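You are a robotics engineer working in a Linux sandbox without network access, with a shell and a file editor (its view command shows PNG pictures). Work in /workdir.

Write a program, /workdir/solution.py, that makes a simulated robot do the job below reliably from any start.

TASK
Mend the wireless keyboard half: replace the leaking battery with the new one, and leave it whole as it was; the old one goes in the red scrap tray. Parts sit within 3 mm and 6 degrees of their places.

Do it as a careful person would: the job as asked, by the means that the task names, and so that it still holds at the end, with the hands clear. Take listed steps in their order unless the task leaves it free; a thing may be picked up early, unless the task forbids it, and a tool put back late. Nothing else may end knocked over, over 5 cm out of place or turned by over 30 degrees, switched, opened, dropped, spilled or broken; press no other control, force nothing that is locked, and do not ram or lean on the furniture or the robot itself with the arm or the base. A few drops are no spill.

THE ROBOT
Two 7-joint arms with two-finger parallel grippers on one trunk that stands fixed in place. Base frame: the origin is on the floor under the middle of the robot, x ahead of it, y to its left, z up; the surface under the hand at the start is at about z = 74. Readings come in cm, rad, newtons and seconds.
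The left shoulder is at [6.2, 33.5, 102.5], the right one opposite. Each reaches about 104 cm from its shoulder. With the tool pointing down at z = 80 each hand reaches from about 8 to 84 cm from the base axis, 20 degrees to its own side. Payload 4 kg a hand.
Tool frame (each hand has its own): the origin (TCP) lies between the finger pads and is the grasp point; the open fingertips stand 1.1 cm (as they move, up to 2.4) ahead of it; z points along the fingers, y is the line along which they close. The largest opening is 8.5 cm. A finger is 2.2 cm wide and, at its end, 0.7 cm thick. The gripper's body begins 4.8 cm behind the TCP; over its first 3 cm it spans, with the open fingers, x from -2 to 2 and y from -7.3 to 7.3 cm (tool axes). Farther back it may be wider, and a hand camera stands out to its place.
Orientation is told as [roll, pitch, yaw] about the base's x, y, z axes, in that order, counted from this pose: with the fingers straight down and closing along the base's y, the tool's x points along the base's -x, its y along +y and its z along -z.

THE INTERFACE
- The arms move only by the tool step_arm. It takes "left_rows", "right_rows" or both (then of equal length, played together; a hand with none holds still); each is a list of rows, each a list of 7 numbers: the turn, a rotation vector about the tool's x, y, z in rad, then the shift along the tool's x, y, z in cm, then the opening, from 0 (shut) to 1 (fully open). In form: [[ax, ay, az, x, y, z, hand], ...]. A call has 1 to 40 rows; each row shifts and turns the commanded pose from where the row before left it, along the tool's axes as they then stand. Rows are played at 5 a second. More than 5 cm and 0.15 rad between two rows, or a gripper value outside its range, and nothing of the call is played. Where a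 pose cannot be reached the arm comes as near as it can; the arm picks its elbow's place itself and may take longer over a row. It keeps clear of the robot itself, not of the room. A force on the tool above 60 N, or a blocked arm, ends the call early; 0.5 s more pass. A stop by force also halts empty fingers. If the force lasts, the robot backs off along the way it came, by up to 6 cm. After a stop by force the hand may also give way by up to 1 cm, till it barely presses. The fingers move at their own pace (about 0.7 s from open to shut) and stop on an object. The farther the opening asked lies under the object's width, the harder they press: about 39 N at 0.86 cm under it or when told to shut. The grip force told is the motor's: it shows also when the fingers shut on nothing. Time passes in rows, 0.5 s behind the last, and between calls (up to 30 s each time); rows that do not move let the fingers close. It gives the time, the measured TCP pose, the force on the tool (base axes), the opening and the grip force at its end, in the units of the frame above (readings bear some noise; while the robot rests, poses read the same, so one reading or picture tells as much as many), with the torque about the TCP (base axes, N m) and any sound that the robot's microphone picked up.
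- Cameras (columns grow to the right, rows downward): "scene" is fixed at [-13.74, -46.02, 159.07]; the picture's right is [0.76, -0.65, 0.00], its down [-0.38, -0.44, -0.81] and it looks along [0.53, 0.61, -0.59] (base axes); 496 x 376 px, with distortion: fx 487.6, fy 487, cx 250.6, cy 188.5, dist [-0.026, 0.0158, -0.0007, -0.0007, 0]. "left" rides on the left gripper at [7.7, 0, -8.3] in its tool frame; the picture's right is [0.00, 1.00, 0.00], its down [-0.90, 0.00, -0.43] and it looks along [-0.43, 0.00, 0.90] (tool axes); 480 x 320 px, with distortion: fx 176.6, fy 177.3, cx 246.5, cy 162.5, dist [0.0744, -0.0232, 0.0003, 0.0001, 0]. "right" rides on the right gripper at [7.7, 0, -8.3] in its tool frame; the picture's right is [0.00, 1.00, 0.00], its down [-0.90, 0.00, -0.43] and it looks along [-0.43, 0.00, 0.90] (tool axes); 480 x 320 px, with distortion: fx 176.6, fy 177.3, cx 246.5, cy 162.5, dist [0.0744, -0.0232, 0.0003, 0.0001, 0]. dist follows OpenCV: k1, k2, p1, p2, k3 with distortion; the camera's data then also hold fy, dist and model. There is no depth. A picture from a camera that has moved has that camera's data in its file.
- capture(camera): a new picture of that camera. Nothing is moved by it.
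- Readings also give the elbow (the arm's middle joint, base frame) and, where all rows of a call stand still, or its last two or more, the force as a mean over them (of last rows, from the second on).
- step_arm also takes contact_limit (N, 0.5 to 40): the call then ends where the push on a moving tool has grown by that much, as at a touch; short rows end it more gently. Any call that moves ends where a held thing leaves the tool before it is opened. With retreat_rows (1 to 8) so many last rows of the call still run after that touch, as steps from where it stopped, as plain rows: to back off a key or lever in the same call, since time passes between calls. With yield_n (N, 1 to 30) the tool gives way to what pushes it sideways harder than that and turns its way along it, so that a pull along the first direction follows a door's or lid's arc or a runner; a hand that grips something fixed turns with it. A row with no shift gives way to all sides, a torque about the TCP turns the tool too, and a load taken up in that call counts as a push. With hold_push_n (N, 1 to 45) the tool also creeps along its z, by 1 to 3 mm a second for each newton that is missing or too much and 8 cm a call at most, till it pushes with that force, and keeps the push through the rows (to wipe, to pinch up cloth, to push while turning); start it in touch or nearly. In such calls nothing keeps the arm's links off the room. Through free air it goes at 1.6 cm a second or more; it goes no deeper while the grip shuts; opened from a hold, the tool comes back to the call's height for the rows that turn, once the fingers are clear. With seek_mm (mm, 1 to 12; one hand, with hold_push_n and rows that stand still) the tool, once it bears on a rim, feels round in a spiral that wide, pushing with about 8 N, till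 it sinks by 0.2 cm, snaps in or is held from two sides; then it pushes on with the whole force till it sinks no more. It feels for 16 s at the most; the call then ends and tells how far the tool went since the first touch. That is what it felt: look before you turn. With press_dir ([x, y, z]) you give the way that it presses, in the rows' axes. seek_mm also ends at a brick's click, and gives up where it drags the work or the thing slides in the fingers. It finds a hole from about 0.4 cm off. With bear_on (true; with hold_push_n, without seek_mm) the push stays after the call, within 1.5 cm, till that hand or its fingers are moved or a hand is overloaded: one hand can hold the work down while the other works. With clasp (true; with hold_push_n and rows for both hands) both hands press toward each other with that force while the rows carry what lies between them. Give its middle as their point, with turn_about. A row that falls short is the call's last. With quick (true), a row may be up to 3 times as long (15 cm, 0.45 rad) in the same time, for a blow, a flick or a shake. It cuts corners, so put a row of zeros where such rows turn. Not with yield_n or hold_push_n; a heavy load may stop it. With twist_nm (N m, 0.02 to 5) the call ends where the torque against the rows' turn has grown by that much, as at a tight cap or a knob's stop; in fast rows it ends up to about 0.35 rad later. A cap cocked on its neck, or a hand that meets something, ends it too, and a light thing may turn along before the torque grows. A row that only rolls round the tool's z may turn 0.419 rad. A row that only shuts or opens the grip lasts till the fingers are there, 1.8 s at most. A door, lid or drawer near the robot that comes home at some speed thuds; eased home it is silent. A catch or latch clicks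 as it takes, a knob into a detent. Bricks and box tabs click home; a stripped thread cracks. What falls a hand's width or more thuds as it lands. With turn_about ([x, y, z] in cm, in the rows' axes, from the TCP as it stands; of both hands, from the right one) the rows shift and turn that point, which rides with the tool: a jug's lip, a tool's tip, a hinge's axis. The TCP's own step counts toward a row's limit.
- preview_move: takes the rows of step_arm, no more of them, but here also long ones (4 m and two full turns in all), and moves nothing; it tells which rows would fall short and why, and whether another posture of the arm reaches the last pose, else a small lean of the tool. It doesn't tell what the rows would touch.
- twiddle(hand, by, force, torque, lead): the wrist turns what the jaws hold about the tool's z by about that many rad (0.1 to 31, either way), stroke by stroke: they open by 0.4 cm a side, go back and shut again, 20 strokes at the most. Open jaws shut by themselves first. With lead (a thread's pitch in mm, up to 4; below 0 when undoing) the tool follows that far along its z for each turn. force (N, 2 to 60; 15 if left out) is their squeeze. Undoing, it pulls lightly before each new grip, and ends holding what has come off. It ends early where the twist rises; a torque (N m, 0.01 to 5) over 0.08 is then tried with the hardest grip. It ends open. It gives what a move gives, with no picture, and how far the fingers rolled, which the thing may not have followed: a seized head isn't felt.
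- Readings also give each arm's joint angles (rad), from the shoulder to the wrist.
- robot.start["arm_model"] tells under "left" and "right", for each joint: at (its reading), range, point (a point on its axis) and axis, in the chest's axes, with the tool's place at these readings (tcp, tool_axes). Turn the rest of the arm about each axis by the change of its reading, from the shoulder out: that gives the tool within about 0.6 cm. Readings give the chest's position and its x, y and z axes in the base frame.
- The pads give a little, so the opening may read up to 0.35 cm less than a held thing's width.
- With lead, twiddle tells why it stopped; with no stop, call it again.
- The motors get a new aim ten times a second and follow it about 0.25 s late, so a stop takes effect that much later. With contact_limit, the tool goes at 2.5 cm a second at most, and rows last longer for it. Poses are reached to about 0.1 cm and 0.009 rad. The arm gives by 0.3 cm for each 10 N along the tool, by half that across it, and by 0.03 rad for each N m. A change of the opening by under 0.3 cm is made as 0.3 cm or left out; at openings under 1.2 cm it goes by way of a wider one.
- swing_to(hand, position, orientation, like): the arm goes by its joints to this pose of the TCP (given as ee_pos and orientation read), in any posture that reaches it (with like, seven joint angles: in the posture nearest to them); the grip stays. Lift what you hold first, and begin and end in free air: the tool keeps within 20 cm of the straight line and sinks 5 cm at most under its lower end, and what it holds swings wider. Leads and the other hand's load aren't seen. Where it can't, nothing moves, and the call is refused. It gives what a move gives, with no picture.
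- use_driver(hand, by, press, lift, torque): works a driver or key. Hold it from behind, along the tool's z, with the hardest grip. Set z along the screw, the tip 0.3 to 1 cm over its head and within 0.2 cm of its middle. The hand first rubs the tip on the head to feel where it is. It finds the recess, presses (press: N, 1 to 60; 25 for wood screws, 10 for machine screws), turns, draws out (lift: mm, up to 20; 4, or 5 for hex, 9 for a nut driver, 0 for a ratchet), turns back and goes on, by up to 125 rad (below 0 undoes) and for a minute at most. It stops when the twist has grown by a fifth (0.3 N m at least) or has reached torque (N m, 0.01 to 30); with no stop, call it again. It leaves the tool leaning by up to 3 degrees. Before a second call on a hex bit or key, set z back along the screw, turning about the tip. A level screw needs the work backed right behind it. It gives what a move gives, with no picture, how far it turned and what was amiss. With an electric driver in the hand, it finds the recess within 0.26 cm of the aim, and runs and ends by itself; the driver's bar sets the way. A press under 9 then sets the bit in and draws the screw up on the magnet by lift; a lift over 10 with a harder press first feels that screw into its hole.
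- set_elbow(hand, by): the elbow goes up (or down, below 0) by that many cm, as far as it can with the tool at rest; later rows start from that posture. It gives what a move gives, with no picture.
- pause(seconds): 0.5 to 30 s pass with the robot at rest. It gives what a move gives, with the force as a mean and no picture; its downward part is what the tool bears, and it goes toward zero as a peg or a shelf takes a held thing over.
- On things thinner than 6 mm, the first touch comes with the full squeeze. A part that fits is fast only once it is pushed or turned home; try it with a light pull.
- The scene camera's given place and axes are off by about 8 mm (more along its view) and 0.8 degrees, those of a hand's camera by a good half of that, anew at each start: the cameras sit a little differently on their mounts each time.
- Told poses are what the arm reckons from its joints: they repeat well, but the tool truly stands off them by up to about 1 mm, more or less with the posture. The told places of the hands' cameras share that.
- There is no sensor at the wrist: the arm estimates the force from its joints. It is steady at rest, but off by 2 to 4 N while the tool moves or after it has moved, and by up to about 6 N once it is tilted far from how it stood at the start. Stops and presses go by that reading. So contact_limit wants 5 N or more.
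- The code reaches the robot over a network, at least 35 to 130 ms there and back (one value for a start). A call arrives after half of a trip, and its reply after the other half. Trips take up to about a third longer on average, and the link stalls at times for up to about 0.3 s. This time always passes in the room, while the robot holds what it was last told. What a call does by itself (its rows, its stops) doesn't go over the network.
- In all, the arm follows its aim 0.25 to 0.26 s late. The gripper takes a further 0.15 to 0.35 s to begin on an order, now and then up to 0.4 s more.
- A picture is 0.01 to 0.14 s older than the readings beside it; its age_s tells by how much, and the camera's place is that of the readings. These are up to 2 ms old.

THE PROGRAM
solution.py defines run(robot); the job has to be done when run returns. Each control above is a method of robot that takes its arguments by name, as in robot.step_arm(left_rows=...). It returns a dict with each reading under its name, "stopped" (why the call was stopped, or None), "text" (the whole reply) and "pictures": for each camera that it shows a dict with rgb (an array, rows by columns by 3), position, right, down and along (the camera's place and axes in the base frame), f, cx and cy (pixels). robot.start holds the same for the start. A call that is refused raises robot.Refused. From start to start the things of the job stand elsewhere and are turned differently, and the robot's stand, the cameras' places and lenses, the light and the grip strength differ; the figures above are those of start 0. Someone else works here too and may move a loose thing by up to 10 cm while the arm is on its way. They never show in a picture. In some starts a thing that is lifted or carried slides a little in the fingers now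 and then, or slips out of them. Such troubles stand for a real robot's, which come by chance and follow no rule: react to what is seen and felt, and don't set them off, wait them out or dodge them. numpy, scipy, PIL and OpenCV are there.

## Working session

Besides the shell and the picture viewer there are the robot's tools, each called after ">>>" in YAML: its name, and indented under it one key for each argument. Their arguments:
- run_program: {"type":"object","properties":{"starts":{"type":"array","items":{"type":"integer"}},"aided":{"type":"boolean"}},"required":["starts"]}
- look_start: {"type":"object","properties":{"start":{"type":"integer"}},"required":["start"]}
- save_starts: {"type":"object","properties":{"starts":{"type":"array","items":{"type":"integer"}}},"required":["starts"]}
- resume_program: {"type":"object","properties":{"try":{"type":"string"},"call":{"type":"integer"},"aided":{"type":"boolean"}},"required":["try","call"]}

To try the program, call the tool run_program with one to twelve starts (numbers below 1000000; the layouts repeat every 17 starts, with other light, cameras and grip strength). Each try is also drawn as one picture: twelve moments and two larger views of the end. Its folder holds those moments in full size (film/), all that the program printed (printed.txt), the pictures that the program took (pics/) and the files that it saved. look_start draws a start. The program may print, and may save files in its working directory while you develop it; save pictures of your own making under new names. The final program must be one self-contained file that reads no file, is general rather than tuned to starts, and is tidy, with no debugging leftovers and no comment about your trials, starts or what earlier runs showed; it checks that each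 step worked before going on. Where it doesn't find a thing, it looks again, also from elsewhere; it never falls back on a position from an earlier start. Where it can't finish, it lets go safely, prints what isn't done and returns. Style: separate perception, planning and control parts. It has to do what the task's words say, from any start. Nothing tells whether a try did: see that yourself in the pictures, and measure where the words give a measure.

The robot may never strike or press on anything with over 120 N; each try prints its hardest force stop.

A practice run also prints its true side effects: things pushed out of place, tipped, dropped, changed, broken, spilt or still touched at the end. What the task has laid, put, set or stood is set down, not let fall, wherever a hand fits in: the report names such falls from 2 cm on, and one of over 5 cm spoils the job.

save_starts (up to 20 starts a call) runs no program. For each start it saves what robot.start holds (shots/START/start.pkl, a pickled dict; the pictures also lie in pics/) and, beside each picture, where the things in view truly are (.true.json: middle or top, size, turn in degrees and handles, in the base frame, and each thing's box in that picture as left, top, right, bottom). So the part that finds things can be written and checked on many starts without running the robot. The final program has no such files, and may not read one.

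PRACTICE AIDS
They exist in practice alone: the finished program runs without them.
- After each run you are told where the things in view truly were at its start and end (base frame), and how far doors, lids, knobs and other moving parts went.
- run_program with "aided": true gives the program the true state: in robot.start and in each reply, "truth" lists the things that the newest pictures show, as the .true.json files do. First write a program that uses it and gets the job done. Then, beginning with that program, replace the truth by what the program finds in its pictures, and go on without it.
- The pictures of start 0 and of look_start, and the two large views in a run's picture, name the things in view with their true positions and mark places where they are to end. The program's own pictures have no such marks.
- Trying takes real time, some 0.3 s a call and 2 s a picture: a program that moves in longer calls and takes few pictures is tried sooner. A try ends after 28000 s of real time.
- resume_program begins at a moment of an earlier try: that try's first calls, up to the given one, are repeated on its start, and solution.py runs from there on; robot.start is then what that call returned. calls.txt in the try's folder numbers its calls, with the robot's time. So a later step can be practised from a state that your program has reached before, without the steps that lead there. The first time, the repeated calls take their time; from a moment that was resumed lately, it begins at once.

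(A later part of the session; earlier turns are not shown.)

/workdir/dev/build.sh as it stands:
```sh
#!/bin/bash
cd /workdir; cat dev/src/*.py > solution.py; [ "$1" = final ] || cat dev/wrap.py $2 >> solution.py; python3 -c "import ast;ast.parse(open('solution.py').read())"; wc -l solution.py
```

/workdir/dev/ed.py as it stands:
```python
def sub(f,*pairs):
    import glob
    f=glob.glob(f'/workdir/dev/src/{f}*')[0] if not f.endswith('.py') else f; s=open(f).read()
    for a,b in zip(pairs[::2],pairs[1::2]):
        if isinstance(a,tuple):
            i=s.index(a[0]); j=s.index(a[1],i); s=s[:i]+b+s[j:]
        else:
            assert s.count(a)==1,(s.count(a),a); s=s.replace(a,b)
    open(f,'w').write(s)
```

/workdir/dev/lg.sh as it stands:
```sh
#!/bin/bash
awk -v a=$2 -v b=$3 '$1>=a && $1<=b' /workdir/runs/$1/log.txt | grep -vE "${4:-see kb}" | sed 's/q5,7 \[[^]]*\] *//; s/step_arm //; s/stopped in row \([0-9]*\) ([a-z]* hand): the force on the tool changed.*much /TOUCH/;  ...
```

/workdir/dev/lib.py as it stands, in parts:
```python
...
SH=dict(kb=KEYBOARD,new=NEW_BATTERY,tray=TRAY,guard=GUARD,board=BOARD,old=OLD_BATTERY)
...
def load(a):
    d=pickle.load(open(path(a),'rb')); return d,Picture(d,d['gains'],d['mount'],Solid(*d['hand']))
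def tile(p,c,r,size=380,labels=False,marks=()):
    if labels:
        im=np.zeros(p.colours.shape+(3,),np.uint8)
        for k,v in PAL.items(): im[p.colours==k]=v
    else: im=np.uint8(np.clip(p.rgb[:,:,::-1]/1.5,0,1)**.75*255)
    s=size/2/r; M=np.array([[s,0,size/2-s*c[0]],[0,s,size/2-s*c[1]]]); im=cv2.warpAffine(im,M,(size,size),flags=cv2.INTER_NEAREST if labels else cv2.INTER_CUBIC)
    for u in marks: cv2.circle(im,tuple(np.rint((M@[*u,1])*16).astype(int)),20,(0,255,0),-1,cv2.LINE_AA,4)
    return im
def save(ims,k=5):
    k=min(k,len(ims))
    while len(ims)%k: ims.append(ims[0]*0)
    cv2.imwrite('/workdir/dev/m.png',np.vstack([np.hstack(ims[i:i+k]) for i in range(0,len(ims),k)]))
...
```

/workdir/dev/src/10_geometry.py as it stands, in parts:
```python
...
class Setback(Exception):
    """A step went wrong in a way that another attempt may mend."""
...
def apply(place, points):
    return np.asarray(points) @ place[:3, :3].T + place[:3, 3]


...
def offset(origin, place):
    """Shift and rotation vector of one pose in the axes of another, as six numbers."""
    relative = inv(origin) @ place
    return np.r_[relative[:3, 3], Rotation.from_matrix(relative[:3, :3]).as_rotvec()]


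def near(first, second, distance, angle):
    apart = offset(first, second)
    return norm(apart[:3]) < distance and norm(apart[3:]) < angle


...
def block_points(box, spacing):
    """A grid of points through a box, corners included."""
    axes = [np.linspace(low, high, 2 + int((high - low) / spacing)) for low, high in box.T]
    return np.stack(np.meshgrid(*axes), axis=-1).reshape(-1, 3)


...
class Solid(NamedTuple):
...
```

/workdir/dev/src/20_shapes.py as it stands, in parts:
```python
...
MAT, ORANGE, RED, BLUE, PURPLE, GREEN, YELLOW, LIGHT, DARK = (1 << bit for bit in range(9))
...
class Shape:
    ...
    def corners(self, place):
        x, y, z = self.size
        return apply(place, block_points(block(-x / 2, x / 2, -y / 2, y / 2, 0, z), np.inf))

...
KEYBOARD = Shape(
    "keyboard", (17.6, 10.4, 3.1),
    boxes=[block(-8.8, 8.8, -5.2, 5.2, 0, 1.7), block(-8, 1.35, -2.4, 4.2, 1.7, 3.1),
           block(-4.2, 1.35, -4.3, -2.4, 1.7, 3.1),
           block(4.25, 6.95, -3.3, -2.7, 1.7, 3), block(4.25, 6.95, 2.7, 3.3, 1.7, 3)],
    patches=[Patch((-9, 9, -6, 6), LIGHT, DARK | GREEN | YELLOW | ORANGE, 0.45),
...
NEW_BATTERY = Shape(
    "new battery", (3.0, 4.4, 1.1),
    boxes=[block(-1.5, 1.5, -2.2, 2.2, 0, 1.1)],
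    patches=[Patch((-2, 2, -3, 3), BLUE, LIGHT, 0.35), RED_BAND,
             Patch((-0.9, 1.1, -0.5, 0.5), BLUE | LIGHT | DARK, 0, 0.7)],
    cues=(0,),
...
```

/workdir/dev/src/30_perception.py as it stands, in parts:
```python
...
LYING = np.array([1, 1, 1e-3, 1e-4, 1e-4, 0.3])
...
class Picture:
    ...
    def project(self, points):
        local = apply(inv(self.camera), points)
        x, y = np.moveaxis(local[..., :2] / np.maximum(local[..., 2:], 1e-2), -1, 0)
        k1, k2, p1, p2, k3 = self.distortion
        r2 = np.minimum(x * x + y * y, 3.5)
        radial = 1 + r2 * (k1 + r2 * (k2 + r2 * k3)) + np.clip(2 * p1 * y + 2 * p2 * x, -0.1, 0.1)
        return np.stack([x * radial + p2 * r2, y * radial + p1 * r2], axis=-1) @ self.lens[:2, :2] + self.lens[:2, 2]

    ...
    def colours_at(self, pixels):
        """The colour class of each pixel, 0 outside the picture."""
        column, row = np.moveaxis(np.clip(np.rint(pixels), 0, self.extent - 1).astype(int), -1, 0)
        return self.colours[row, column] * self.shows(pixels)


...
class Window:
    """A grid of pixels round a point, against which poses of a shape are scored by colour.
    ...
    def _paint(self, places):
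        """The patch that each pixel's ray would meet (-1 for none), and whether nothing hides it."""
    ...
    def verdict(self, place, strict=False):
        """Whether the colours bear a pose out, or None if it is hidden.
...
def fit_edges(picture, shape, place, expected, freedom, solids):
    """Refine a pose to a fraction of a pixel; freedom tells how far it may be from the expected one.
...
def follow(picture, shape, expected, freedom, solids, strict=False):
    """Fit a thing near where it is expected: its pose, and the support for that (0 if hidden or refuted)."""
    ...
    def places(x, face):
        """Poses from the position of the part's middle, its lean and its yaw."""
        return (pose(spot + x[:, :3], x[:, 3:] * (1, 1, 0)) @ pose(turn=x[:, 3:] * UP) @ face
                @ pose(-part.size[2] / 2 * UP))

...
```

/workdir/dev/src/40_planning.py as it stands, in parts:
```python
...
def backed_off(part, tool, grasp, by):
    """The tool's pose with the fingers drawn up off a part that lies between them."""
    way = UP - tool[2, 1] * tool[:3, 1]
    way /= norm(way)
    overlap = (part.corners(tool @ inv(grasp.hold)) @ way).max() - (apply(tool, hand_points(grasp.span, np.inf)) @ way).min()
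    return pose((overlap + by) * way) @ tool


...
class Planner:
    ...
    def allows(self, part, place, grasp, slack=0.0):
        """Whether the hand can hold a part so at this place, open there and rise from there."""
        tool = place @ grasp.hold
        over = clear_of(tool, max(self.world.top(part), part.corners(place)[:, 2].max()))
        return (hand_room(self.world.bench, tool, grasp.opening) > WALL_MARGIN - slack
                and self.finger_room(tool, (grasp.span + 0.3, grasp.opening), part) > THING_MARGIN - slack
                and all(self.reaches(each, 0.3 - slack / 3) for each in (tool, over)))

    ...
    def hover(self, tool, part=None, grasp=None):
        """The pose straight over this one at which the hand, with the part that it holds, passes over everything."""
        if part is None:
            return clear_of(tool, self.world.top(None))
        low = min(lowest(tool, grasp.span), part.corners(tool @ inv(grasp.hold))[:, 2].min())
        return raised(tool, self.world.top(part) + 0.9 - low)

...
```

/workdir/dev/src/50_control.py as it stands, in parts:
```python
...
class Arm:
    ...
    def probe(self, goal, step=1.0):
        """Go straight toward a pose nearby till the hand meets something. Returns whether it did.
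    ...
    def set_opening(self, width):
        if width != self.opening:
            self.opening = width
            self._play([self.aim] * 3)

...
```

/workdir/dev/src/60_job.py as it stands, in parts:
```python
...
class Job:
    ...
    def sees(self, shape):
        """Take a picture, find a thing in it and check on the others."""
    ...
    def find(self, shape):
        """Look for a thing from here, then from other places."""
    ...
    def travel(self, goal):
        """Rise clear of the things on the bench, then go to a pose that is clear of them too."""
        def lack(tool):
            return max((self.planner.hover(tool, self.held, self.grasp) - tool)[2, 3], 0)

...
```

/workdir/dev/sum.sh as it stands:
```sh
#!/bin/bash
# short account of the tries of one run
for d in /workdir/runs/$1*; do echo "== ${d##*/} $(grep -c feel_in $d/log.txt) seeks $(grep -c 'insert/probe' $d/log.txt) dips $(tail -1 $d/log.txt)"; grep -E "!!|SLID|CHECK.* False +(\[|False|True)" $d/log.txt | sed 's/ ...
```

```bash
cd /workdir && dev/lg.sh 035_start2015 100 215 "see kb|travel|CHECK|align" 140 | grep -vE "grasp|see |approach|rise" | sed 's/stopped in row.*/TOUCH/' | head -70
```

```text
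102 177 hold new [ 0.06 -0.01 0.22 3.33 0.5 0.73] seat [ 0.1 -0. 2.47 3.17 0.7 0.92] 
103 179 bring/put/probe [44.56 21.38 79.16] -3 F [1.2 -1.7 0.2] w 3.0 
104 179 hold new [ 0. -0.03 0.02 -0.26 -0.14 -0.01] seat [ 0.01 -0.02 0.8 -0.03 -0.3 0.14] 
106 182 put/insert/probe [44.55 21.38 78.89] -3 F [-1.7 0.0 1.3] w 3.0 TOUCH
107 183 put/insert/probe [44.58 21.35 78.89] -3 F [-1.1 -0.8 2.1] w 3.0 TOUCH
108 183 hold new [-0.01 0.01 0.06 0.41 0.49 -0.22] seat [ 0.01 0.01 0.6 0.33 0.59 -0.05] 
110 186 put/insert/probe [44.58 21.36 78.9] -3 F [-1.3 -1.3 1.1] w 3.0 TOUCH
111 188 put/insert/probe [44.59 21.37 78.92] -3 F [-0.2 -0.3 1.9] w 3.0 TOUCH
112 188 hold new [ 0.03 0. -0. 0.01 -1.08 -0.79] seat [ 0.05 -0. 0.64 0.04 -1.33 -1.02] 
118 194 put/insert/probe [44.55 21.42 78.87] -2 F [0.7 -1.3 -1.0] w 3.0 TOUCH
119 195 put/insert/probe [44.53 21.42 78.81] -2 F [1.0 -1.1 0.3] w 3.0 TOUCH
120 195 hold new [ 0.02 -0.01 -0. -0.08 -0.42 -0.22] seat [ 0.01 -0.06 0.48 -0.03 -0.62 -0.21] 
126 202 put/insert/probe [44.67 21.37 78.86] -2 F [0.2 -2.1 2.2] w 3.0 TOUCH
127 203 put/insert/probe [44.67 21.37 78.86] -2 F [-0.4 -1.3 1.6] w 3.0 TOUCH
128 220 put/insert/feel_in [44.43 21.34 78.53] -2 F [2.3 2.8 6.0] w 3.0 ['the left tool went since the first touch: [-0.26 -0.02 -0.35]']
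129 221 insert/ease_off/move [44.41 21.32 78.53] -2 F [1.5 -0.6 1.2] w 3.0 
130 221 hold new [-0.04 0.02 0.03 0.47 0.57 0.96] seat [ 0.02 -0.15 0.3 0.56 0.25 0.43] 
131 224 put/let_go/set_opening [44.41 21.3 78.42] -2 F [2.6 -0.5 -1.2] w 4.32 
132 225 put/let_go/move [44.33 21.26 80.2] -2 F [0.2 1.1 0.7] w 4.32 
133 225 STEP board kb
144 242 pick/grip/probe [40.21 4.46 78.28] 178 F [-0.3 -1.3 1.8] w 4.28 
146 244 pick/grip/probe [40.22 4.5 76.81] 178 F [0.6 -0.6 0.4] w 4.28 
147 246 pick/grip/set_opening [40.28 4.47 76.77] 178 F [0.0 -1.4 -1.1] w 3.0 
149 249 hold board [ 0.05 -0. -0.08 -0.8 -0.1 0.29] 
152 252 hold board [ 0.02 -0.01 -0.06 -0.61 0.04 0. ] seat [ 0.03 -0. 1.41 -0.66 -0.05 -0.14] 
153 254 bring/put/probe [44.63 21.37 80.37] 177 F [0.2 -0.8 1.3] w 3.0 
154 254 hold board [-0.01 -0.01 0.06 0.34 0.12 -0.11] seat [-0.02 0.04 0.91 0.04 0.02 -0.22] 
156 257 put/insert/probe [44.52 21.39 79.51] 177 F [-0.3 -0.2 2.2] w 3.0 TOUCH
157 259 put/insert/probe [44.51 21.38 79.51] 177 F [-0.2 -0.7 2.8] w 3.0 TOUCH
158 259 hold board [ 0.05 0.03 -0.03 0.96 -0.19 0.27] seat [ 0.01 -0.06 0.03 0.88 -0.22 0.04] 
159 260 insert/push_home/move [44.52 21.37 79.49] 177 F [-1.9 -0.1 7.2] w 3.0 
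160 261 insert/push_home/move [44.53 21.37 79.48] 177 F [-3.9 -1.0 12.4] w 3.0 
161 262 insert/push_home/move [44.53 21.37 79.46] 177 F [-4.7 -0.9 17.3] w 3.0 
162 262 insert/push_home/move [44.54 21.36 79.34] 177 F [-6.8 -1.2 19.5] w 3.0 ['heard: snap']
163 263 put/ease_off/move [44.53 21.36 79.34] 177 F [-1.4 -1.5 6.4] w 3.0 
164 265 put/let_go/set_opening [44.53 21.36 79.35] 177 F [-0.4 -1.6 1.2] w 4.28 
165 266 put/let_go/move [44.51 21.35 80.92] 177 F [-1.2 -3.5 -0.4] w 4.28 
166 266 STEP guard kb
171 274 pick/grip/probe [39.29 12.44 79.41] 178 F [-0.3 -2.8 2.8] w 5.88 
173 277 pick/grip/probe [39.29 12.46 77.04] 178 F [-0.2 -1.5 2.2] w 5.88 
174 278 pick/grip/set_opening [39.34 12.41 77.08] 178 F [-1.0 -3.4 1.1] w 4.64 
176 281 hold guard [ 0.09 0.01 -0.04 0.19 -0.18 0.35] 
178 283 hold guard [-0.05 0. -0.03 0.23 0.22 -0.3 ] seat [ 0.04 0.03 2.96 0.35 0.02 -0.35] 
179 286 bring/put/probe [44.69 21.27 79.65] 178 F [-1.3 -1.8 -0.6] w 4.64 
180 286 hold guard [ 0.01 -0.01 -0.01 -0.28 0. -0.03] seat [ 0.07 -0.02 0.77 -0.2 -0.16 0.07] 
186 292 put/insert/probe [44.64 21.33 79.46] 177 F [-1.7 -3.2 0.9] w 4.6 TOUCH
187 293 put/insert/probe [44.64 21.36 79.46] 177 F [-2.2 -3.4 1.0] w 4.6 TOUCH
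188 293 hold guard [ 0.02 0.02 -0.51 0.98 -0.03 0.34] seat [ 0.01 -0.02 0.03 1.04 0.02 0.16] SLID
190 297 put/insert/probe [44.73 21.34 79.44] 177 F [-0.1 -1.8 1.8] w 4.6 TOUCH
191 298 put/insert/probe [44.73 21.32 79.44] 177 F [-0.1 -2.1 1.8] w 4.6 TOUCH
192 298 hold guard [ 0.01 0. 0. 0.13 -0.03 0.01] seat [ 0.05 0.02 0.07 0.02 -0.21 0.22] 
194 302 put/insert/probe [44.74 21.34 79.48] 177 F [-1.8 -1.9 -0.3] w 4.6 TOUCH
195 303 put/insert/probe [44.74 21.35 79.48] 177 F [-1.8 -2.4 0.7] w 4.6 TOUCH
196 303 hold guard [ 0.01 -0. -0.04 -0.01 -0.11 0.05] seat [ 0. -0.01 0.03 0.06 0.1 -0.15] 
202 310 put/insert/probe [44.75 21.37 79.44] 177 F [-0.4 -2.5 1.0] w 4.6 TOUCH
203 312 put/insert/probe [44.75 21.36 79.44] 177 F [-0.8 -2.6 1.6] w 4.6 TOUCH
204 329 put/insert/feel_in [44.75 21.35 79.42] 177 F [-3.2 -0.8 10.8] w 4.6 ['the left tool went since the first touch: [0.0 -0.01 0.0]']
205 330 insert/ease_off/move [44.74 21.35 79.44] 177 F [0.4 -0.7 2.8] w 4.6 
206 330 hold guard [ 0.01 -0. 0.04 -0.09 0.09 -0.03] seat [ 0.02 -0.03 0.06 -0.19 0.01 -0.08] 
207 332 insert/push_home/move [44.76 21.35 79.42] 177 F [0.1 0.0 6.2] w 4.6 
208 332 insert/push_home/move [44.76 21.35 79.41] 177 F [-1.2 0.4 11.2] w 4.6 
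209 333 insert/push_home/move [44.77 21.34 79.4] 177 F [-2.0 0.7 16.0] w 4.6 
210 334 insert/push_home/move [44.72 21.32 79.31] 177 F [-2.4 0.6 17.2] w 4.6 ['heard: snap']
211 335 put/ease_off/move [44.72 21.33 79.32] 177 F [-0.3 -1.4 5.7] w 4.6 
212 337 put/let_go/set_opening [44.72 21.32 79.32] 177 F [1.4 -0.9 0.8] w 5.92 
213 338 put/let_go/move [44.75 21.41 81.24] 177 F [0.0 -1.2 -1.3] w 5.92 
215 340 END cpu 39
```

```bash
cd /workdir/dev && cat > v.py <<'E'
exec(open('/workdir/dev/lib.py').read())
A=[];B=[]
for a in sys.argv[1:]:
    f,n=a.rsplit(':',1); d,p=load(f); sh=SH[n]; P=d['places'][n]
    u=p.project(sh.corners(P)); c=(u.max(0)+u.min(0))/2; r=np.ptp(u,axis=0).max()*1.3
    A.append(tile(p,c,r,280)); B.append(tile(p,c,r,280,True))
    sol=[Solid(v,SH[k].boxes,SH[k].patches[0].colours|DARK*(k!='tray')) for k,v in d['places'].items() if k!=n]
    w=Window(p,sh,P[:3,3],norm(sh.size[:2])/2+.8,sol); (met,),(vis,)=w._paint(P[None])
    print(a,w.verdict(P),[(int(((met==i)&vis).sum()),int(((met==i)&vis&w.right[i]).sum()),int(((met==i)&vis&w.wrong[i]).sum())) for i in range(len(sh.patches))],fit_edges(p,sh,P,P,LYING,sol)[1],len(sh.edges))
save(A+B,len(A))
E
python3 v.py 035_start2007:149:new 035_start2007:169:new 035_start2007:139:new 035_start2007:159:new
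```

```text
035_start2007:149:new False [(343, 30, 61), (113, 92, 0), (78, 78, 0)] 44.403703847872215 144
035_start2007:169:new False [(339, 51, 41), (114, 92, 0), (78, 78, 0)] 44.31388803680346 144
035_start2007:139:new True [(391, 350, 32), (106, 99, 0), (72, 72, 0)] 50.28205480840069 144
035_start2007:159:new True [(359, 335, 15), (94, 81, 0), (76, 76, 0)] 60.29213044013589 144
```

View /workdir/dev/m.png

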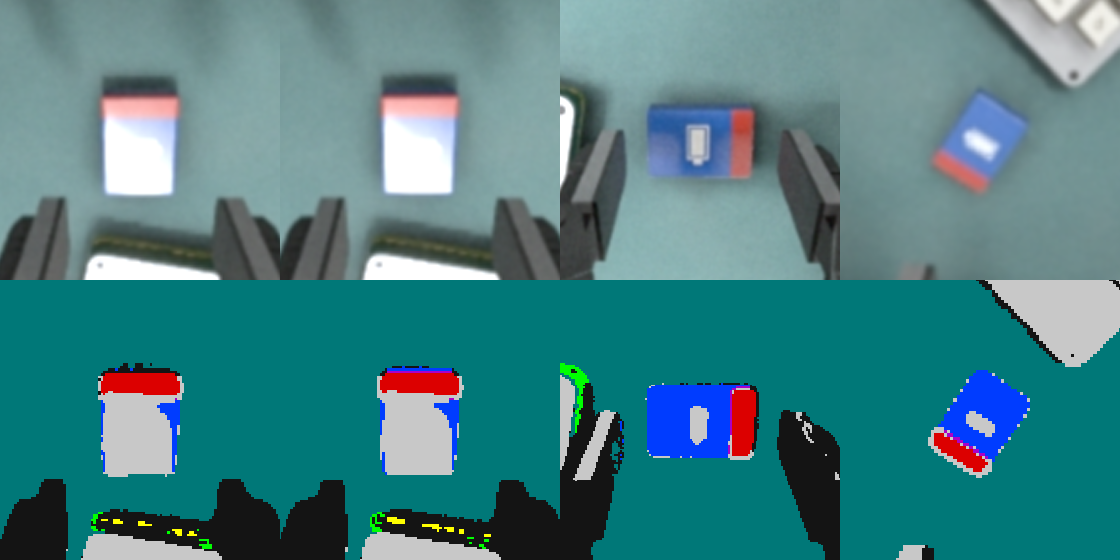

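```bash
cd /workdir/dev && python3 - <<'E'
from ed import sub
sub('20','''0, 0.7)],
    cues=(0,),''','''0, 0.7)],
    cues=(0, 1),''')
sub('30','''    def review(self, picture''','''    def gone(self, picture, shape):
        """Whether a picture shows bare mat where a thing lay."""
        points = apply(self.places[shape], 0.8 * block_points(shape.boxes[0], 0.5))
        return np.mean(picture.colours_at(picture.project(points)) == MAT) > 0.3

    def review(self, picture''')
sub('60','''    def measure_hold(self):''','''    def glance(self, shape):
        """Take a last look at a thing. One that glare has washed out counts as unmoved."""
        last = self.world.places[shape]
        gone = not self.sees(shape) and self.world.gone(self.picture, shape)
        if gone or not near(last, self.world.places[shape], 0.5, 0.15):
            raise Setback(f"the {shape.name} has moved")

    def measure_hold(self):''',
'''        if lack(self.arm.tool) > 0.25:''','''        if near(self.arm.aim, goal, 0.2, 0.02):
            return
        if lack(self.arm.tool) > 0.25:''',
('        for looks in range(5):','        raise Setback(f"the {part.name} does not stay'),
'''        world, planner = self.world, self.planner
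        for _ in range(5):
            grasp, final = planner.grasp(part, host)
            last = world.places[part]
            over = planner.hover(last @ grasp.hold)
            self.travel(over)
            self.arm.set_opening(grasp.opening)
            self.find(world.hosts.get(part, part))
            if near(last, world.places[part], 0.8, 0.1) and planner.allows(part, world.places[part], grasp, slack=0.4):
                self.travel(over)
                return grasp, final
''',
('        arm, world, seen = self.arm','        goal = world.places[part] @ grasp.hold'),
'''        arm, world = self.arm, self.world
        if arm.probe(backed_off(part, world.places[part] @ grasp.hold, grasp, 0.5)):
            return False
        self.glance(world.hosts.get(part, part))
''',
'''                if near(berth, place, 0.6, 0.1) and near(self.arm.tool, over, 0.6, 0.1):
''','''                if near(berth, place, 0.6, 0.1):
                    self.travel(over)
''',
'''            if not self.sees(KEYBOARD):
                raise Setback("the keyboard is not under the hand")
''','''            self.glance(KEYBOARD)
''')
E
./build.sh; cat > t1.py <<'E'
exec(open('/workdir/dev/lib.py').read())
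for a in ('035_start2007:149','035_start2007:169','035_start2007:189'):
    d,p=load(a); P=d['places']['new']; sol=[Solid(v,SH[k].boxes,SH[k].patches[0].colours|DARK*(k!='tray')) for k,v in d['places'].items() if k!='new']
    Q,s=follow(p,NEW_BATTERY,P,LYING,sol); print(offset(P,Q),s)
E
python3 t1.py
```

```text
1936 solution.py
[ 0.03 -0.02  0.   -0.   -0.    0.01] 44.659053434729266
[-0.01  0.02  0.   -0.   -0.    0.  ] 44.32208761469064
[ 0.    0.02  0.   -0.   -0.    0.  ] 45.14249112662992
```

```bash
cd /workdir/dev && export OMP_NUM_THREADS=1 OPENBLAS_NUM_THREADS=1; timeout 550 python3 sim.py 'range(17)' '[0,1,3,4]' > s1.txt; wc -l s1.txt; grep -v " ok " s1.txt | cut -c1-200
```

```text
68 s1.txt
```

>>> run_program:
  starts: [2007,135,136,137,138,139,140,141,142,143,144,145]
  aided: true

```text
start 2007: the program ran to its end; ended at 327 s after 218 calls; force stops 0; side effects: none; picture: runs/036_start2007/film.png
truly, at the start (base frame, cm): wireless keyboard half middle [49.8, 24.7, 75.5], turned -42.0 degrees; new battery middle [43.6, 43.0, 74.5], turned -31.0 degrees; controller guard middle [54.0, 21.0, 77.1], turned -42.0 degrees; red scrap tray top [55.0, 5.0, 74.4], turned -90.0 degrees; red scrap tray middle [55.0, 5.0, 75.2], turned -90.0 degrees; macro pad board middle [46.8, -17.0, 76.4], turned -89.0 degrees; board rest middle [51.5, -17.0, 74.7], turned -90.0 degrees; four-key switch plate middle [56.2, -17.0, 75.7], turned -91.0 degrees; battery leaflet middle [73.0, 21.0, 87.3], turned -91.0 degrees
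truly, at the end (base frame, cm): wireless keyboard half middle [49.8, 24.7, 75.5], turned -42.0 degrees; controller guard middle [54.0, 21.0, 77.1], turned -42.0 degrees; leaking battery middle [54.6, 5.1, 74.9], turned -91.0 degrees; red scrap tray top [55.0, 5.0, 74.4], turned -90.0 degrees; battery leaflet middle [73.0, 21.0, 87.3], turned -91.0 degrees; red scrap tray middle [55.0, 5.0, 75.2], turned -90.0 degrees; macro pad leaflet middle [73.7, -35.5, 87.3], turned -90.0 degrees; macro pad base middle [55.0, -37.5, 75.7], turned -90.0 degrees; four-key switch plate middle [56.2, -17.0, 75.7], turned -91.0 degrees; macro pad board middle [46.8, -17.0, 76.4], turned -89.0 degrees; board rest middle [51.5, -17.0, 74.7], turned -90.0 degrees
The battery is replaced and the keyboard is whole.

start 135: the program ran to its end; ended at 261 s after 182 calls; force stops 0; side effects: none; picture: runs/036_start135/film.png
truly, at the start (base frame, cm): wireless keyboard half middle [50.9, 22.1, 75.5], turned -118.0 degrees; new battery middle [53.8, 37.2, 74.5], turned -44.0 degrees; controller guard middle [48.3, 17.2, 77.1], turned -118.0 degrees; red scrap tray top [55.0, 5.0, 74.4], turned -90.0 degrees; macro pad board middle [46.8, -17.0, 76.4], turned -89.0 degrees; board rest middle [51.5, -17.0, 74.7], turned -90.0 degrees; red scrap tray middle [55.0, 5.0, 75.2], turned -90.0 degrees; four-key switch plate middle [56.2, -17.0, 75.7], turned -91.0 degrees
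truly, at the end (base frame, cm): wireless keyboard half middle [50.9, 22.1, 75.5], turned -118.0 degrees; controller guard middle [48.3, 17.2, 77.1], turned -118.0 degrees; leaking battery middle [55.1, 4.8, 74.9], turned -180.0 degrees; red scrap tray top [55.0, 5.0, 74.4], turned -90.0 degrees; red scrap tray middle [55.0, 5.0, 75.2], turned -90.0 degrees; battery leaflet middle [71.8, 17.6, 87.3], turned -89.0 degrees; macro pad base middle [55.0, -37.5, 75.7], turned -90.0 degrees; macro pad leaflet middle [73.7, -35.5, 87.3], turned -90.0 degrees; macro pad board middle [46.8, -17.0, 76.4], turned -89.0 degrees; board rest middle [51.5, -17.0, 74.7], turned -90.0 degrees; four-key switch plate middle [56.2, -17.0, 75.7], turned -91.0 degrees
The battery is replaced and the keyboard is whole.

start 136: the program ran to its end; ended at 301 s after 201 calls; force stops 0; side effects: none; picture: runs/036_start136/film.png
truly, at the start (base frame, cm): wireless keyboard half middle [54.0, 21.4, 75.5], turned -78.0 degrees; new battery middle [57.4, 43.4, 74.5], turned -102.0 degrees; controller guard middle [55.1, 15.9, 77.1], turned -78.0 degrees; red scrap tray top [55.0, 5.0, 74.4], turned -90.0 degrees; macro pad board middle [46.8, -17.0, 76.4], turned -89.0 degrees; red scrap tray middle [55.0, 5.0, 75.2], turned -90.0 degrees; board rest middle [51.5, -17.0, 74.7], turned -90.0 degrees; four-key switch plate middle [56.2, -17.0, 75.7], turned -91.0 degrees; battery leaflet middle [73.7, 22.5, 87.3], turned -90.0 degrees; macro pad base middle [55.0, -37.5, 75.7], turned -90.0 degrees; macro pad leaflet middle [73.7, -35.5, 87.3], turned -90.0 degrees
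truly, at the end (base frame, cm): wireless keyboard half middle [54.0, 21.4, 75.5], turned -78.0 degrees; controller guard middle [55.1, 15.9, 77.1], turned -78.0 degrees; leaking battery middle [54.8, 5.1, 74.9], turned -91.0 degrees; red scrap tray top [55.0, 5.0, 74.4], turned -90.0 degrees; red scrap tray middle [55.0, 5.0, 75.2], turned -90.0 degrees; battery leaflet middle [73.7, 22.5, 87.3], turned -90.0 degrees; macro pad base middle [55.0, -37.5, 75.7], turned -90.0 degrees; macro pad leaflet middle [73.7, -35.5, 87.3], turned -90.0 degrees; four-key switch plate middle [56.2, -17.0, 75.7], turned -91.0 degrees; board rest middle [51.5, -17.0, 74.7], turned -90.0 degrees; macro pad board middle [46.8, -17.0, 76.4], turned -89.0 degrees
The battery is replaced and the keyboard is whole.

start 137: the program ran to its end; ended at 325 s after 209 calls; force stops 0; side effects: none; picture: runs/036_start137/film.png
truly, at the start (base frame, cm): wireless keyboard half middle [49.8, 24.7, 75.5], turned -42.0 degrees; new battery middle [43.6, 43.0, 74.5], turned -31.0 degrees; controller guard middle [54.0, 21.0, 77.1], turned -42.0 degrees; red scrap tray top [55.0, 5.0, 74.4], turned -90.0 degrees; red scrap tray middle [55.0, 5.0, 75.2], turned -90.0 degrees; macro pad board middle [46.8, -17.0, 76.4], turned -89.0 degrees; board rest middle [51.5, -17.0, 74.7], turned -90.0 degrees; four-key switch plate middle [56.2, -17.0, 75.7], turned -91.0 degrees; battery leaflet middle [73.0, 21.0, 87.3], turned -91.0 degrees
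truly, at the end (base frame, cm): wireless keyboard half middle [49.8, 24.7, 75.5], turned -42.0 degrees; controller guard middle [54.0, 21.0, 77.1], turned -42.0 degrees; leaking battery middle [54.9, 5.1, 74.9], turned -90.0 degrees; red scrap tray top [55.0, 5.0, 74.4], turned -90.0 degrees; battery leaflet middle [73.0, 21.0, 87.3], turned -91.0 degrees; red scrap tray middle [55.0, 5.0, 75.2], turned -90.0 degrees; macro pad leaflet middle [73.7, -35.5, 87.3], turned -90.0 degrees; macro pad base middle [55.0, -37.5, 75.7], turned -90.0 degrees; four-key switch plate middle [56.2, -17.0, 75.7], turned -91.0 degrees; macro pad board middle [46.8, -17.0, 76.4], turned -89.0 degrees; board rest middle [51.5, -17.0, 74.7], turned -90.0 degrees
The battery is replaced and the keyboard is whole.

start 138: the program ran to its end; ended at 332 s after 219 calls; force stops 0; side effects: none; picture: runs/036_start138/film.png
truly, at the start (base frame, cm): wireless keyboard half middle [52.7, 21.1, 75.5], turned -97.0 degrees; new battery middle [55.0, 40.9, 74.5], turned 10.0 degrees; controller guard middle [52.0, 15.5, 77.1], turned -97.0 degrees; red scrap tray top [60.0, 5.0, 74.4], turned -90.0 degrees; macro pad board middle [51.8, -17.0, 76.4], turned -89.0 degrees; board rest middle [56.5, -17.0, 74.7], turned -90.0 degrees; red scrap tray middle [60.0, 5.0, 75.2], turned -90.0 degrees; four-key switch plate middle [61.2, -17.0, 75.7], turned -91.0 degrees
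truly, at the end (base frame, cm): wireless keyboard half middle [52.6, 21.1, 75.5], turned -97.0 degrees; controller guard middle [52.0, 15.5, 77.1], turned -97.0 degrees; leaking battery middle [59.9, 5.1, 74.9], turned -90.0 degrees; red scrap tray top [60.0, 5.0, 74.4], turned -90.0 degrees; red scrap tray middle [60.0, 5.0, 75.2], turned -90.0 degrees; battery leaflet middle [78.4, 26.0, 87.3], turned -89.0 degrees; macro pad base middle [60.0, -37.5, 75.7], turned -90.0 degrees; macro pad board middle [51.8, -17.0, 76.4], turned -89.0 degrees; board rest middle [56.5, -17.0, 74.7], turned -90.0 degrees; four-key switch plate middle [61.2, -17.0, 75.7], turned -91.0 degrees; macro pad leaflet middle [78.7, -35.5, 87.3], turned -90.0 degrees
The battery is replaced and the keyboard is whole.

start 139: the program ran to its end; ended at 315 s after 219 calls; force stops 0; side effects: none; picture: runs/036_start139/film.png
truly, at the start (base frame, cm): wireless keyboard half middle [49.3, 27.0, 75.5], turned -60.0 degrees; new battery middle [55.4, 45.9, 74.5], turned 100.0 degrees; controller guard middle [52.1, 22.1, 77.1], turned -60.0 degrees; red scrap tray top [55.0, 10.0, 74.4], turned -90.0 degrees; macro pad board middle [46.8, -12.0, 76.4], turned -89.0 degrees; board rest middle [51.5, -12.0, 74.7], turned -90.0 degrees; red scrap tray middle [55.0, 10.0, 75.2], turned -90.0 degrees; four-key switch plate middle [56.2, -12.0, 75.7], turned -91.0 degrees
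truly, at the end (base frame, cm): wireless keyboard half middle [49.3, 27.0, 75.5], turned -60.0 degrees; controller guard middle [52.1, 22.1, 77.1], turned -60.0 degrees; leaking battery middle [54.7, 10.1, 74.9], turned -90.0 degrees; red scrap tray top [55.0, 10.0, 74.4], turned -90.0 degrees; red scrap tray middle [55.0, 10.0, 75.2], turned -90.0 degrees; battery leaflet middle [71.1, 30.7, 87.3], turned -91.0 degrees; macro pad base middle [55.0, -32.5, 75.7], turned -90.0 degrees; macro pad leaflet middle [73.7, -30.5, 87.3], turned -90.0 degrees; four-key switch plate middle [56.2, -12.0, 75.7], turned -91.0 degrees; macro pad board middle [46.8, -12.0, 76.4], turned -89.0 degrees; board rest middle [51.5, -12.0, 74.7], turned -90.0 degrees
The battery is replaced and the keyboard is whole.

start 140: the program ran to its end; ended at 247 s after 167 calls; force stops 0; side effects: none; picture: runs/036_start140/film.png
truly, at the start (base frame, cm): wireless keyboard half middle [36.4, 25.1, 75.5], turned -79.0 degrees; new battery middle [47.5, 21.1, 74.5], turned -5.0 degrees; controller guard middle [37.5, 19.6, 77.1], turned -79.0 degrees; red scrap tray top [45.0, 5.0, 74.4], turned -90.0 degrees; red scrap tray middle [45.0, 5.0, 75.2], turned -90.0 degrees; macro pad board middle [36.8, -17.0, 76.4], turned -89.0 degrees; board rest middle [41.5, -17.0, 74.7], turned -90.0 degrees; four-key switch plate middle [46.2, -17.0, 75.7], turned -91.0 degrees; battery leaflet middle [63.6, 20.0, 87.3], turned -90.0 degrees
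truly, at the end (base frame, cm): wireless keyboard half middle [36.4, 25.1, 75.5], turned -79.0 degrees; controller guard middle [37.5, 19.7, 77.1], turned -79.0 degrees; leaking battery middle [44.9, 5.1, 74.9], turned -90.0 degrees; red scrap tray top [45.0, 5.0, 74.4], turned -90.0 degrees; macro pad leaflet middle [63.7, -35.5, 87.3], turned -90.0 degrees; red scrap tray middle [45.0, 5.0, 75.2], turned -90.0 degrees; macro pad base middle [45.0, -37.5, 75.7], turned -90.0 degrees; battery leaflet middle [63.6, 20.0, 87.3], turned -90.0 degrees; four-key switch plate middle [46.2, -17.0, 75.7], turned -91.0 degrees; board rest middle [41.5, -17.0, 74.7], turned -90.0 degrees; macro pad board middle [36.8, -17.0, 76.4], turned -89.0 degrees
The battery is replaced and the keyboard is whole.

start 141: the program ran to its end; ended at 301 s after 217 calls; force stops 0; side effects: none; picture: runs/036_start141/film.png
truly, at the start (base frame, cm): wireless keyboard half middle [73.5, -9.4, 75.5], turned -143.0 degrees; new battery middle [88.2, -10.7, 74.5], turned 175.0 degrees; controller guard middle [69.0, -12.7, 77.1], turned -143.0 degrees; red scrap tray top [74.7, -26.9, 74.4], turned 40.0 degrees; macro pad board middle [49.3, -38.1, 76.4], turned -134.0 degrees; board rest middle [52.7, -41.4, 74.7], turned -135.0 degrees; four-key switch plate middle [56.0, -44.7, 75.7], turned -136.0 degrees; macro pad base middle [40.6, -58.3, 75.7], turned -135.0 degrees; red scrap tray middle [74.7, -26.9, 75.2], turned 40.0 degrees; macro pad leaflet middle [55.3, -70.1, 87.3], turned -135.0 degrees
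truly, at the end (base frame, cm): wireless keyboard half middle [73.5, -9.4, 75.5], turned -143.0 degrees; controller guard middle [69.0, -12.7, 77.1], turned -143.0 degrees; leaking battery middle [75.0, -27.0, 74.9], turned -140.0 degrees; red scrap tray top [74.7, -26.9, 74.4], turned 40.0 degrees; red scrap tray middle [74.7, -26.9, 75.2], turned 40.0 degrees; battery leaflet middle [95.9, -28.7, 87.3], turned -135.0 degrees; macro pad board middle [49.3, -38.1, 76.4], turned -134.0 degrees; board rest middle [52.7, -41.4, 74.7], turned -135.0 degrees; four-key switch plate middle [56.0, -44.7, 75.7], turned -136.0 degrees
The battery is replaced and the keyboard is whole.

start 142: the program ran to its end; ended at 398 s after 242 calls; force stops 0; side effects: none; picture: runs/036_start142/film.png
truly, at the start (base frame, cm): wireless keyboard half middle [57.8, 22.8, 75.5], turned -67.0 degrees; new battery middle [61.7, 40.9, 74.5], turned 76.0 degrees; controller guard middle [60.0, 17.7, 77.1], turned -67.0 degrees; red scrap tray top [60.0, 5.0, 74.4], turned -90.0 degrees; macro pad board middle [51.8, -17.0, 76.4], turned -89.0 degrees; board rest middle [56.5, -17.0, 74.7], turned -90.0 degrees; red scrap tray middle [60.0, 5.0, 75.2], turned -90.0 degrees; four-key switch plate middle [61.2, -17.0, 75.7], turned -91.0 degrees; battery leaflet middle [78.1, 22.8, 87.3], turned -90.0 degrees
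truly, at the end (base frame, cm): wireless keyboard half middle [57.8, 22.8, 75.5], turned -67.0 degrees; controller guard middle [60.0, 17.6, 77.1], turned -67.0 degrees; leaking battery middle [59.7, 5.1, 74.9], turned -91.0 degrees; red scrap tray top [60.0, 5.0, 74.4], turned -90.0 degrees; battery leaflet middle [78.1, 22.8, 87.3], turned -90.0 degrees; red scrap tray middle [60.0, 5.0, 75.2], turned -90.0 degrees; macro pad base middle [60.0, -37.5, 75.7], turned -90.0 degrees; macro pad board middle [51.8, -17.0, 76.4], turned -89.0 degrees; macro pad leaflet middle [78.7, -35.5, 87.3], turned -90.0 degrees; board rest middle [56.5, -17.0, 74.7], turned -90.0 degrees; four-key switch plate middle [61.2, -17.0, 75.7], turned -91.0 degrees
The battery is replaced and the keyboard is whole.

start 143: the program ran to its end; ended at 257 s after 178 calls; force stops 0; side effects: none; picture: runs/036_start143/film.png
truly, at the start (base frame, cm): wireless keyboard half middle [37.6, 24.4, 75.5], turned -91.0 degrees; new battery middle [48.5, 31.8, 74.5], turned 107.0 degrees; controller guard middle [37.6, 18.8, 77.1], turned -91.0 degrees; red scrap tray top [45.0, 5.0, 74.4], turned -90.0 degrees; red scrap tray middle [45.0, 5.0, 75.2], turned -90.0 degrees; macro pad board middle [36.8, -17.0, 76.4], turned -89.0 degrees; four-key switch plate middle [46.2, -17.0, 75.7], turned -91.0 degrees; board rest middle [41.5, -17.0, 74.7], turned -90.0 degrees; battery leaflet middle [63.7, 22.5, 87.3], turned -90.0 degrees
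truly, at the end (base frame, cm): wireless keyboard half middle [37.6, 24.4, 75.5], turned -91.0 degrees; controller guard middle [37.6, 18.8, 77.1], turned -90.0 degrees; leaking battery middle [44.8, 5.1, 74.9], turned -91.0 degrees; red scrap tray top [45.0, 5.0, 74.4], turned -90.0 degrees; red scrap tray middle [45.0, 5.0, 75.2], turned -90.0 degrees; battery leaflet middle [63.7, 22.5, 87.3], turned -90.0 degrees; macro pad leaflet middle [63.7, -35.5, 87.3], turned -90.0 degrees; macro pad base middle [45.0, -37.5, 75.7], turned -90.0 degrees; four-key switch plate middle [46.2, -17.0, 75.7], turned -91.0 degrees; macro pad board middle [36.8, -17.0, 76.4], turned -89.0 degrees; board rest middle [41.5, -17.0, 74.7], turned -90.0 degrees
The battery is replaced and the keyboard is whole.

start 144: the program ran to its end; ended at 313 s after 225 calls; force stops 0; side effects: none; picture: runs/036_start144/film.png
truly, at the start (base frame, cm): wireless keyboard half middle [55.0, 23.9, 75.5], turned -80.0 degrees; new battery middle [45.5, 41.6, 74.5], turned 88.0 degrees; controller guard middle [56.0, 18.4, 77.1], turned -80.0 degrees; red scrap tray top [60.0, 5.0, 74.4], turned -90.0 degrees; macro pad board middle [51.8, -17.0, 76.4], turned -89.0 degrees; board rest middle [56.5, -17.0, 74.7], turned -90.0 degrees; red scrap tray middle [60.0, 5.0, 75.2], turned -90.0 degrees; four-key switch plate middle [61.2, -17.0, 75.7], turned -91.0 degrees; macro pad base middle [60.0, -37.5, 75.7], turned -90.0 degrees
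truly, at the end (base frame, cm): wireless keyboard half middle [55.0, 23.9, 75.5], turned -79.0 degrees; controller guard middle [56.0, 18.4, 77.1], turned -79.0 degrees; leaking battery middle [59.8, 5.3, 74.9], turned -90.0 degrees; red scrap tray top [60.0, 5.0, 74.4], turned -90.0 degrees; red scrap tray middle [60.0, 5.0, 75.2], turned -90.0 degrees; battery leaflet middle [78.0, 23.7, 87.3], turned -92.0 degrees; macro pad base middle [60.0, -37.5, 75.7], turned -90.0 degrees; macro pad leaflet middle [78.7, -35.5, 87.3], turned -90.0 degrees; macro pad board middle [51.8, -17.0, 76.4], turned -89.0 degrees; four-key switch plate middle [61.2, -17.0, 75.7], turned -91.0 degrees; board rest middle [56.5, -17.0, 74.7], turned -90.0 degrees
The battery is replaced and the keyboard is whole.

start 145: the program ran to its end; ended at 334 s after 219 calls; force stops 0; side effects: none; picture: runs/036_start145/film.png
truly, at the start (base frame, cm): wireless keyboard half middle [44.7, 26.9, 75.5], turned -93.0 degrees; new battery middle [48.2, 44.5, 74.5], turned 92.0 degrees; controller guard middle [44.4, 21.3, 77.1], turned -93.0 degrees; red scrap tray top [50.0, 10.0, 74.4], turned -90.0 degrees; macro pad board middle [41.8, -12.0, 76.4], turned -89.0 degrees; red scrap tray middle [50.0, 10.0, 75.2], turned -90.0 degrees; board rest middle [46.5, -12.0, 74.7], turned -90.0 degrees; four-key switch plate middle [51.2, -12.0, 75.7], turned -91.0 degrees; battery leaflet middle [66.3, 28.4, 87.3], turned -89.0 degrees
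truly, at the end (base frame, cm): wireless keyboard half middle [44.7, 26.9, 75.5], turned -93.0 degrees; controller guard middle [44.4, 21.3, 77.1], turned -93.0 degrees; leaking battery middle [49.9, 10.2, 74.9], turned -90.0 degrees; red scrap tray top [50.0, 10.0, 74.4], turned -90.0 degrees; red scrap tray middle [50.0, 10.0, 75.2], turned -90.0 degrees; battery leaflet middle [66.3, 28.4, 87.3], turned -89.0 degrees; macro pad leaflet middle [68.7, -30.5, 87.3], turned -90.0 degrees; macro pad base middle [50.0, -32.5, 75.7], turned -90.0 degrees; board rest middle [46.5, -12.0, 74.7], turned -90.0 degrees; four-key switch plate middle [51.2, -12.0, 75.7], turned -91.0 degrees
The battery is replaced and the keyboard is whole.
```

```bash
cd /workdir && dev/sum.sh 036 8 130 | grep -v "CHECK new kb False"
```

```text
== 036_start135 0 seeks 6 dips 182   260 END cpu 30
 80 131 hold old [ 0.25 0.16 0.12 -1.44 0.13 0.1 ] SLID
123 186 !! MOVED board [43.0 30.5 74.7] -118.0 -> [45.8 37.1 74.7] -97.0 0
124 189 !! Setback the controller board has moved
== 036_start136 0 seeks 6 dips 201   301 END cpu 52
== 036_start137 0 seeks 6 dips 209   325 END cpu 47
 93 170 !! MOVED new [43.6 42.9 74.6] -31.0 -> [44.7 40.1 74.6] -31.0 0
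 94 174 !! Setback the fingers could not get hold of the new battery
180 286 !! MOVED guard [45.4 12.7 75.4] -42.0 -> [40.6 10.4 75.4] -45.0 0
181 288 !! Setback the guard has moved
== 036_start138 1 seeks 12 dips 219   332 END cpu 49
127 214 hold new [ 0.13 0.02 -0.52 -1.78 -0.58 0.32] SLID
== 036_start139 0 seeks 6 dips 219   315 END cpu 34
== 036_start140 0 seeks 6 dips 167   247 END cpu 26
 77 130 hold old [ 0.12 0.08 -0.2 1.83 -0.23 -0.13] SLID
== 036_start141 0 seeks 6 dips 217   301 END cpu 29
== 036_start142 1 seeks 12 dips 242   398 END cpu 58
== 036_start143 0 seeks 6 dips 178   257 END cpu 34
== 036_start144 0 seeks 9 dips 225   313 END cpu 30
194 276 !! MOVED guard [48.2 8.5 75.4] -80.0 -> [47.9 3.2 75.4] -81.0 0
195 279 !! Setback the guard has moved
== 036_start145 2 seeks 14 dips 219   334 END cpu 46
136 217 hold board [-0.04 0.02 -0.3 0.38 0.21 -0.02] SLID
== 036_start2007 0 seeks 6 dips 218   327 END cpu 42
 91 160 !! MOVED new [43.6 43.1 74.6] -31.0 -> [44.8 40.3 74.6] -31.0 0
 92 165 !! Setback the fingers could not get hold of the new battery
```

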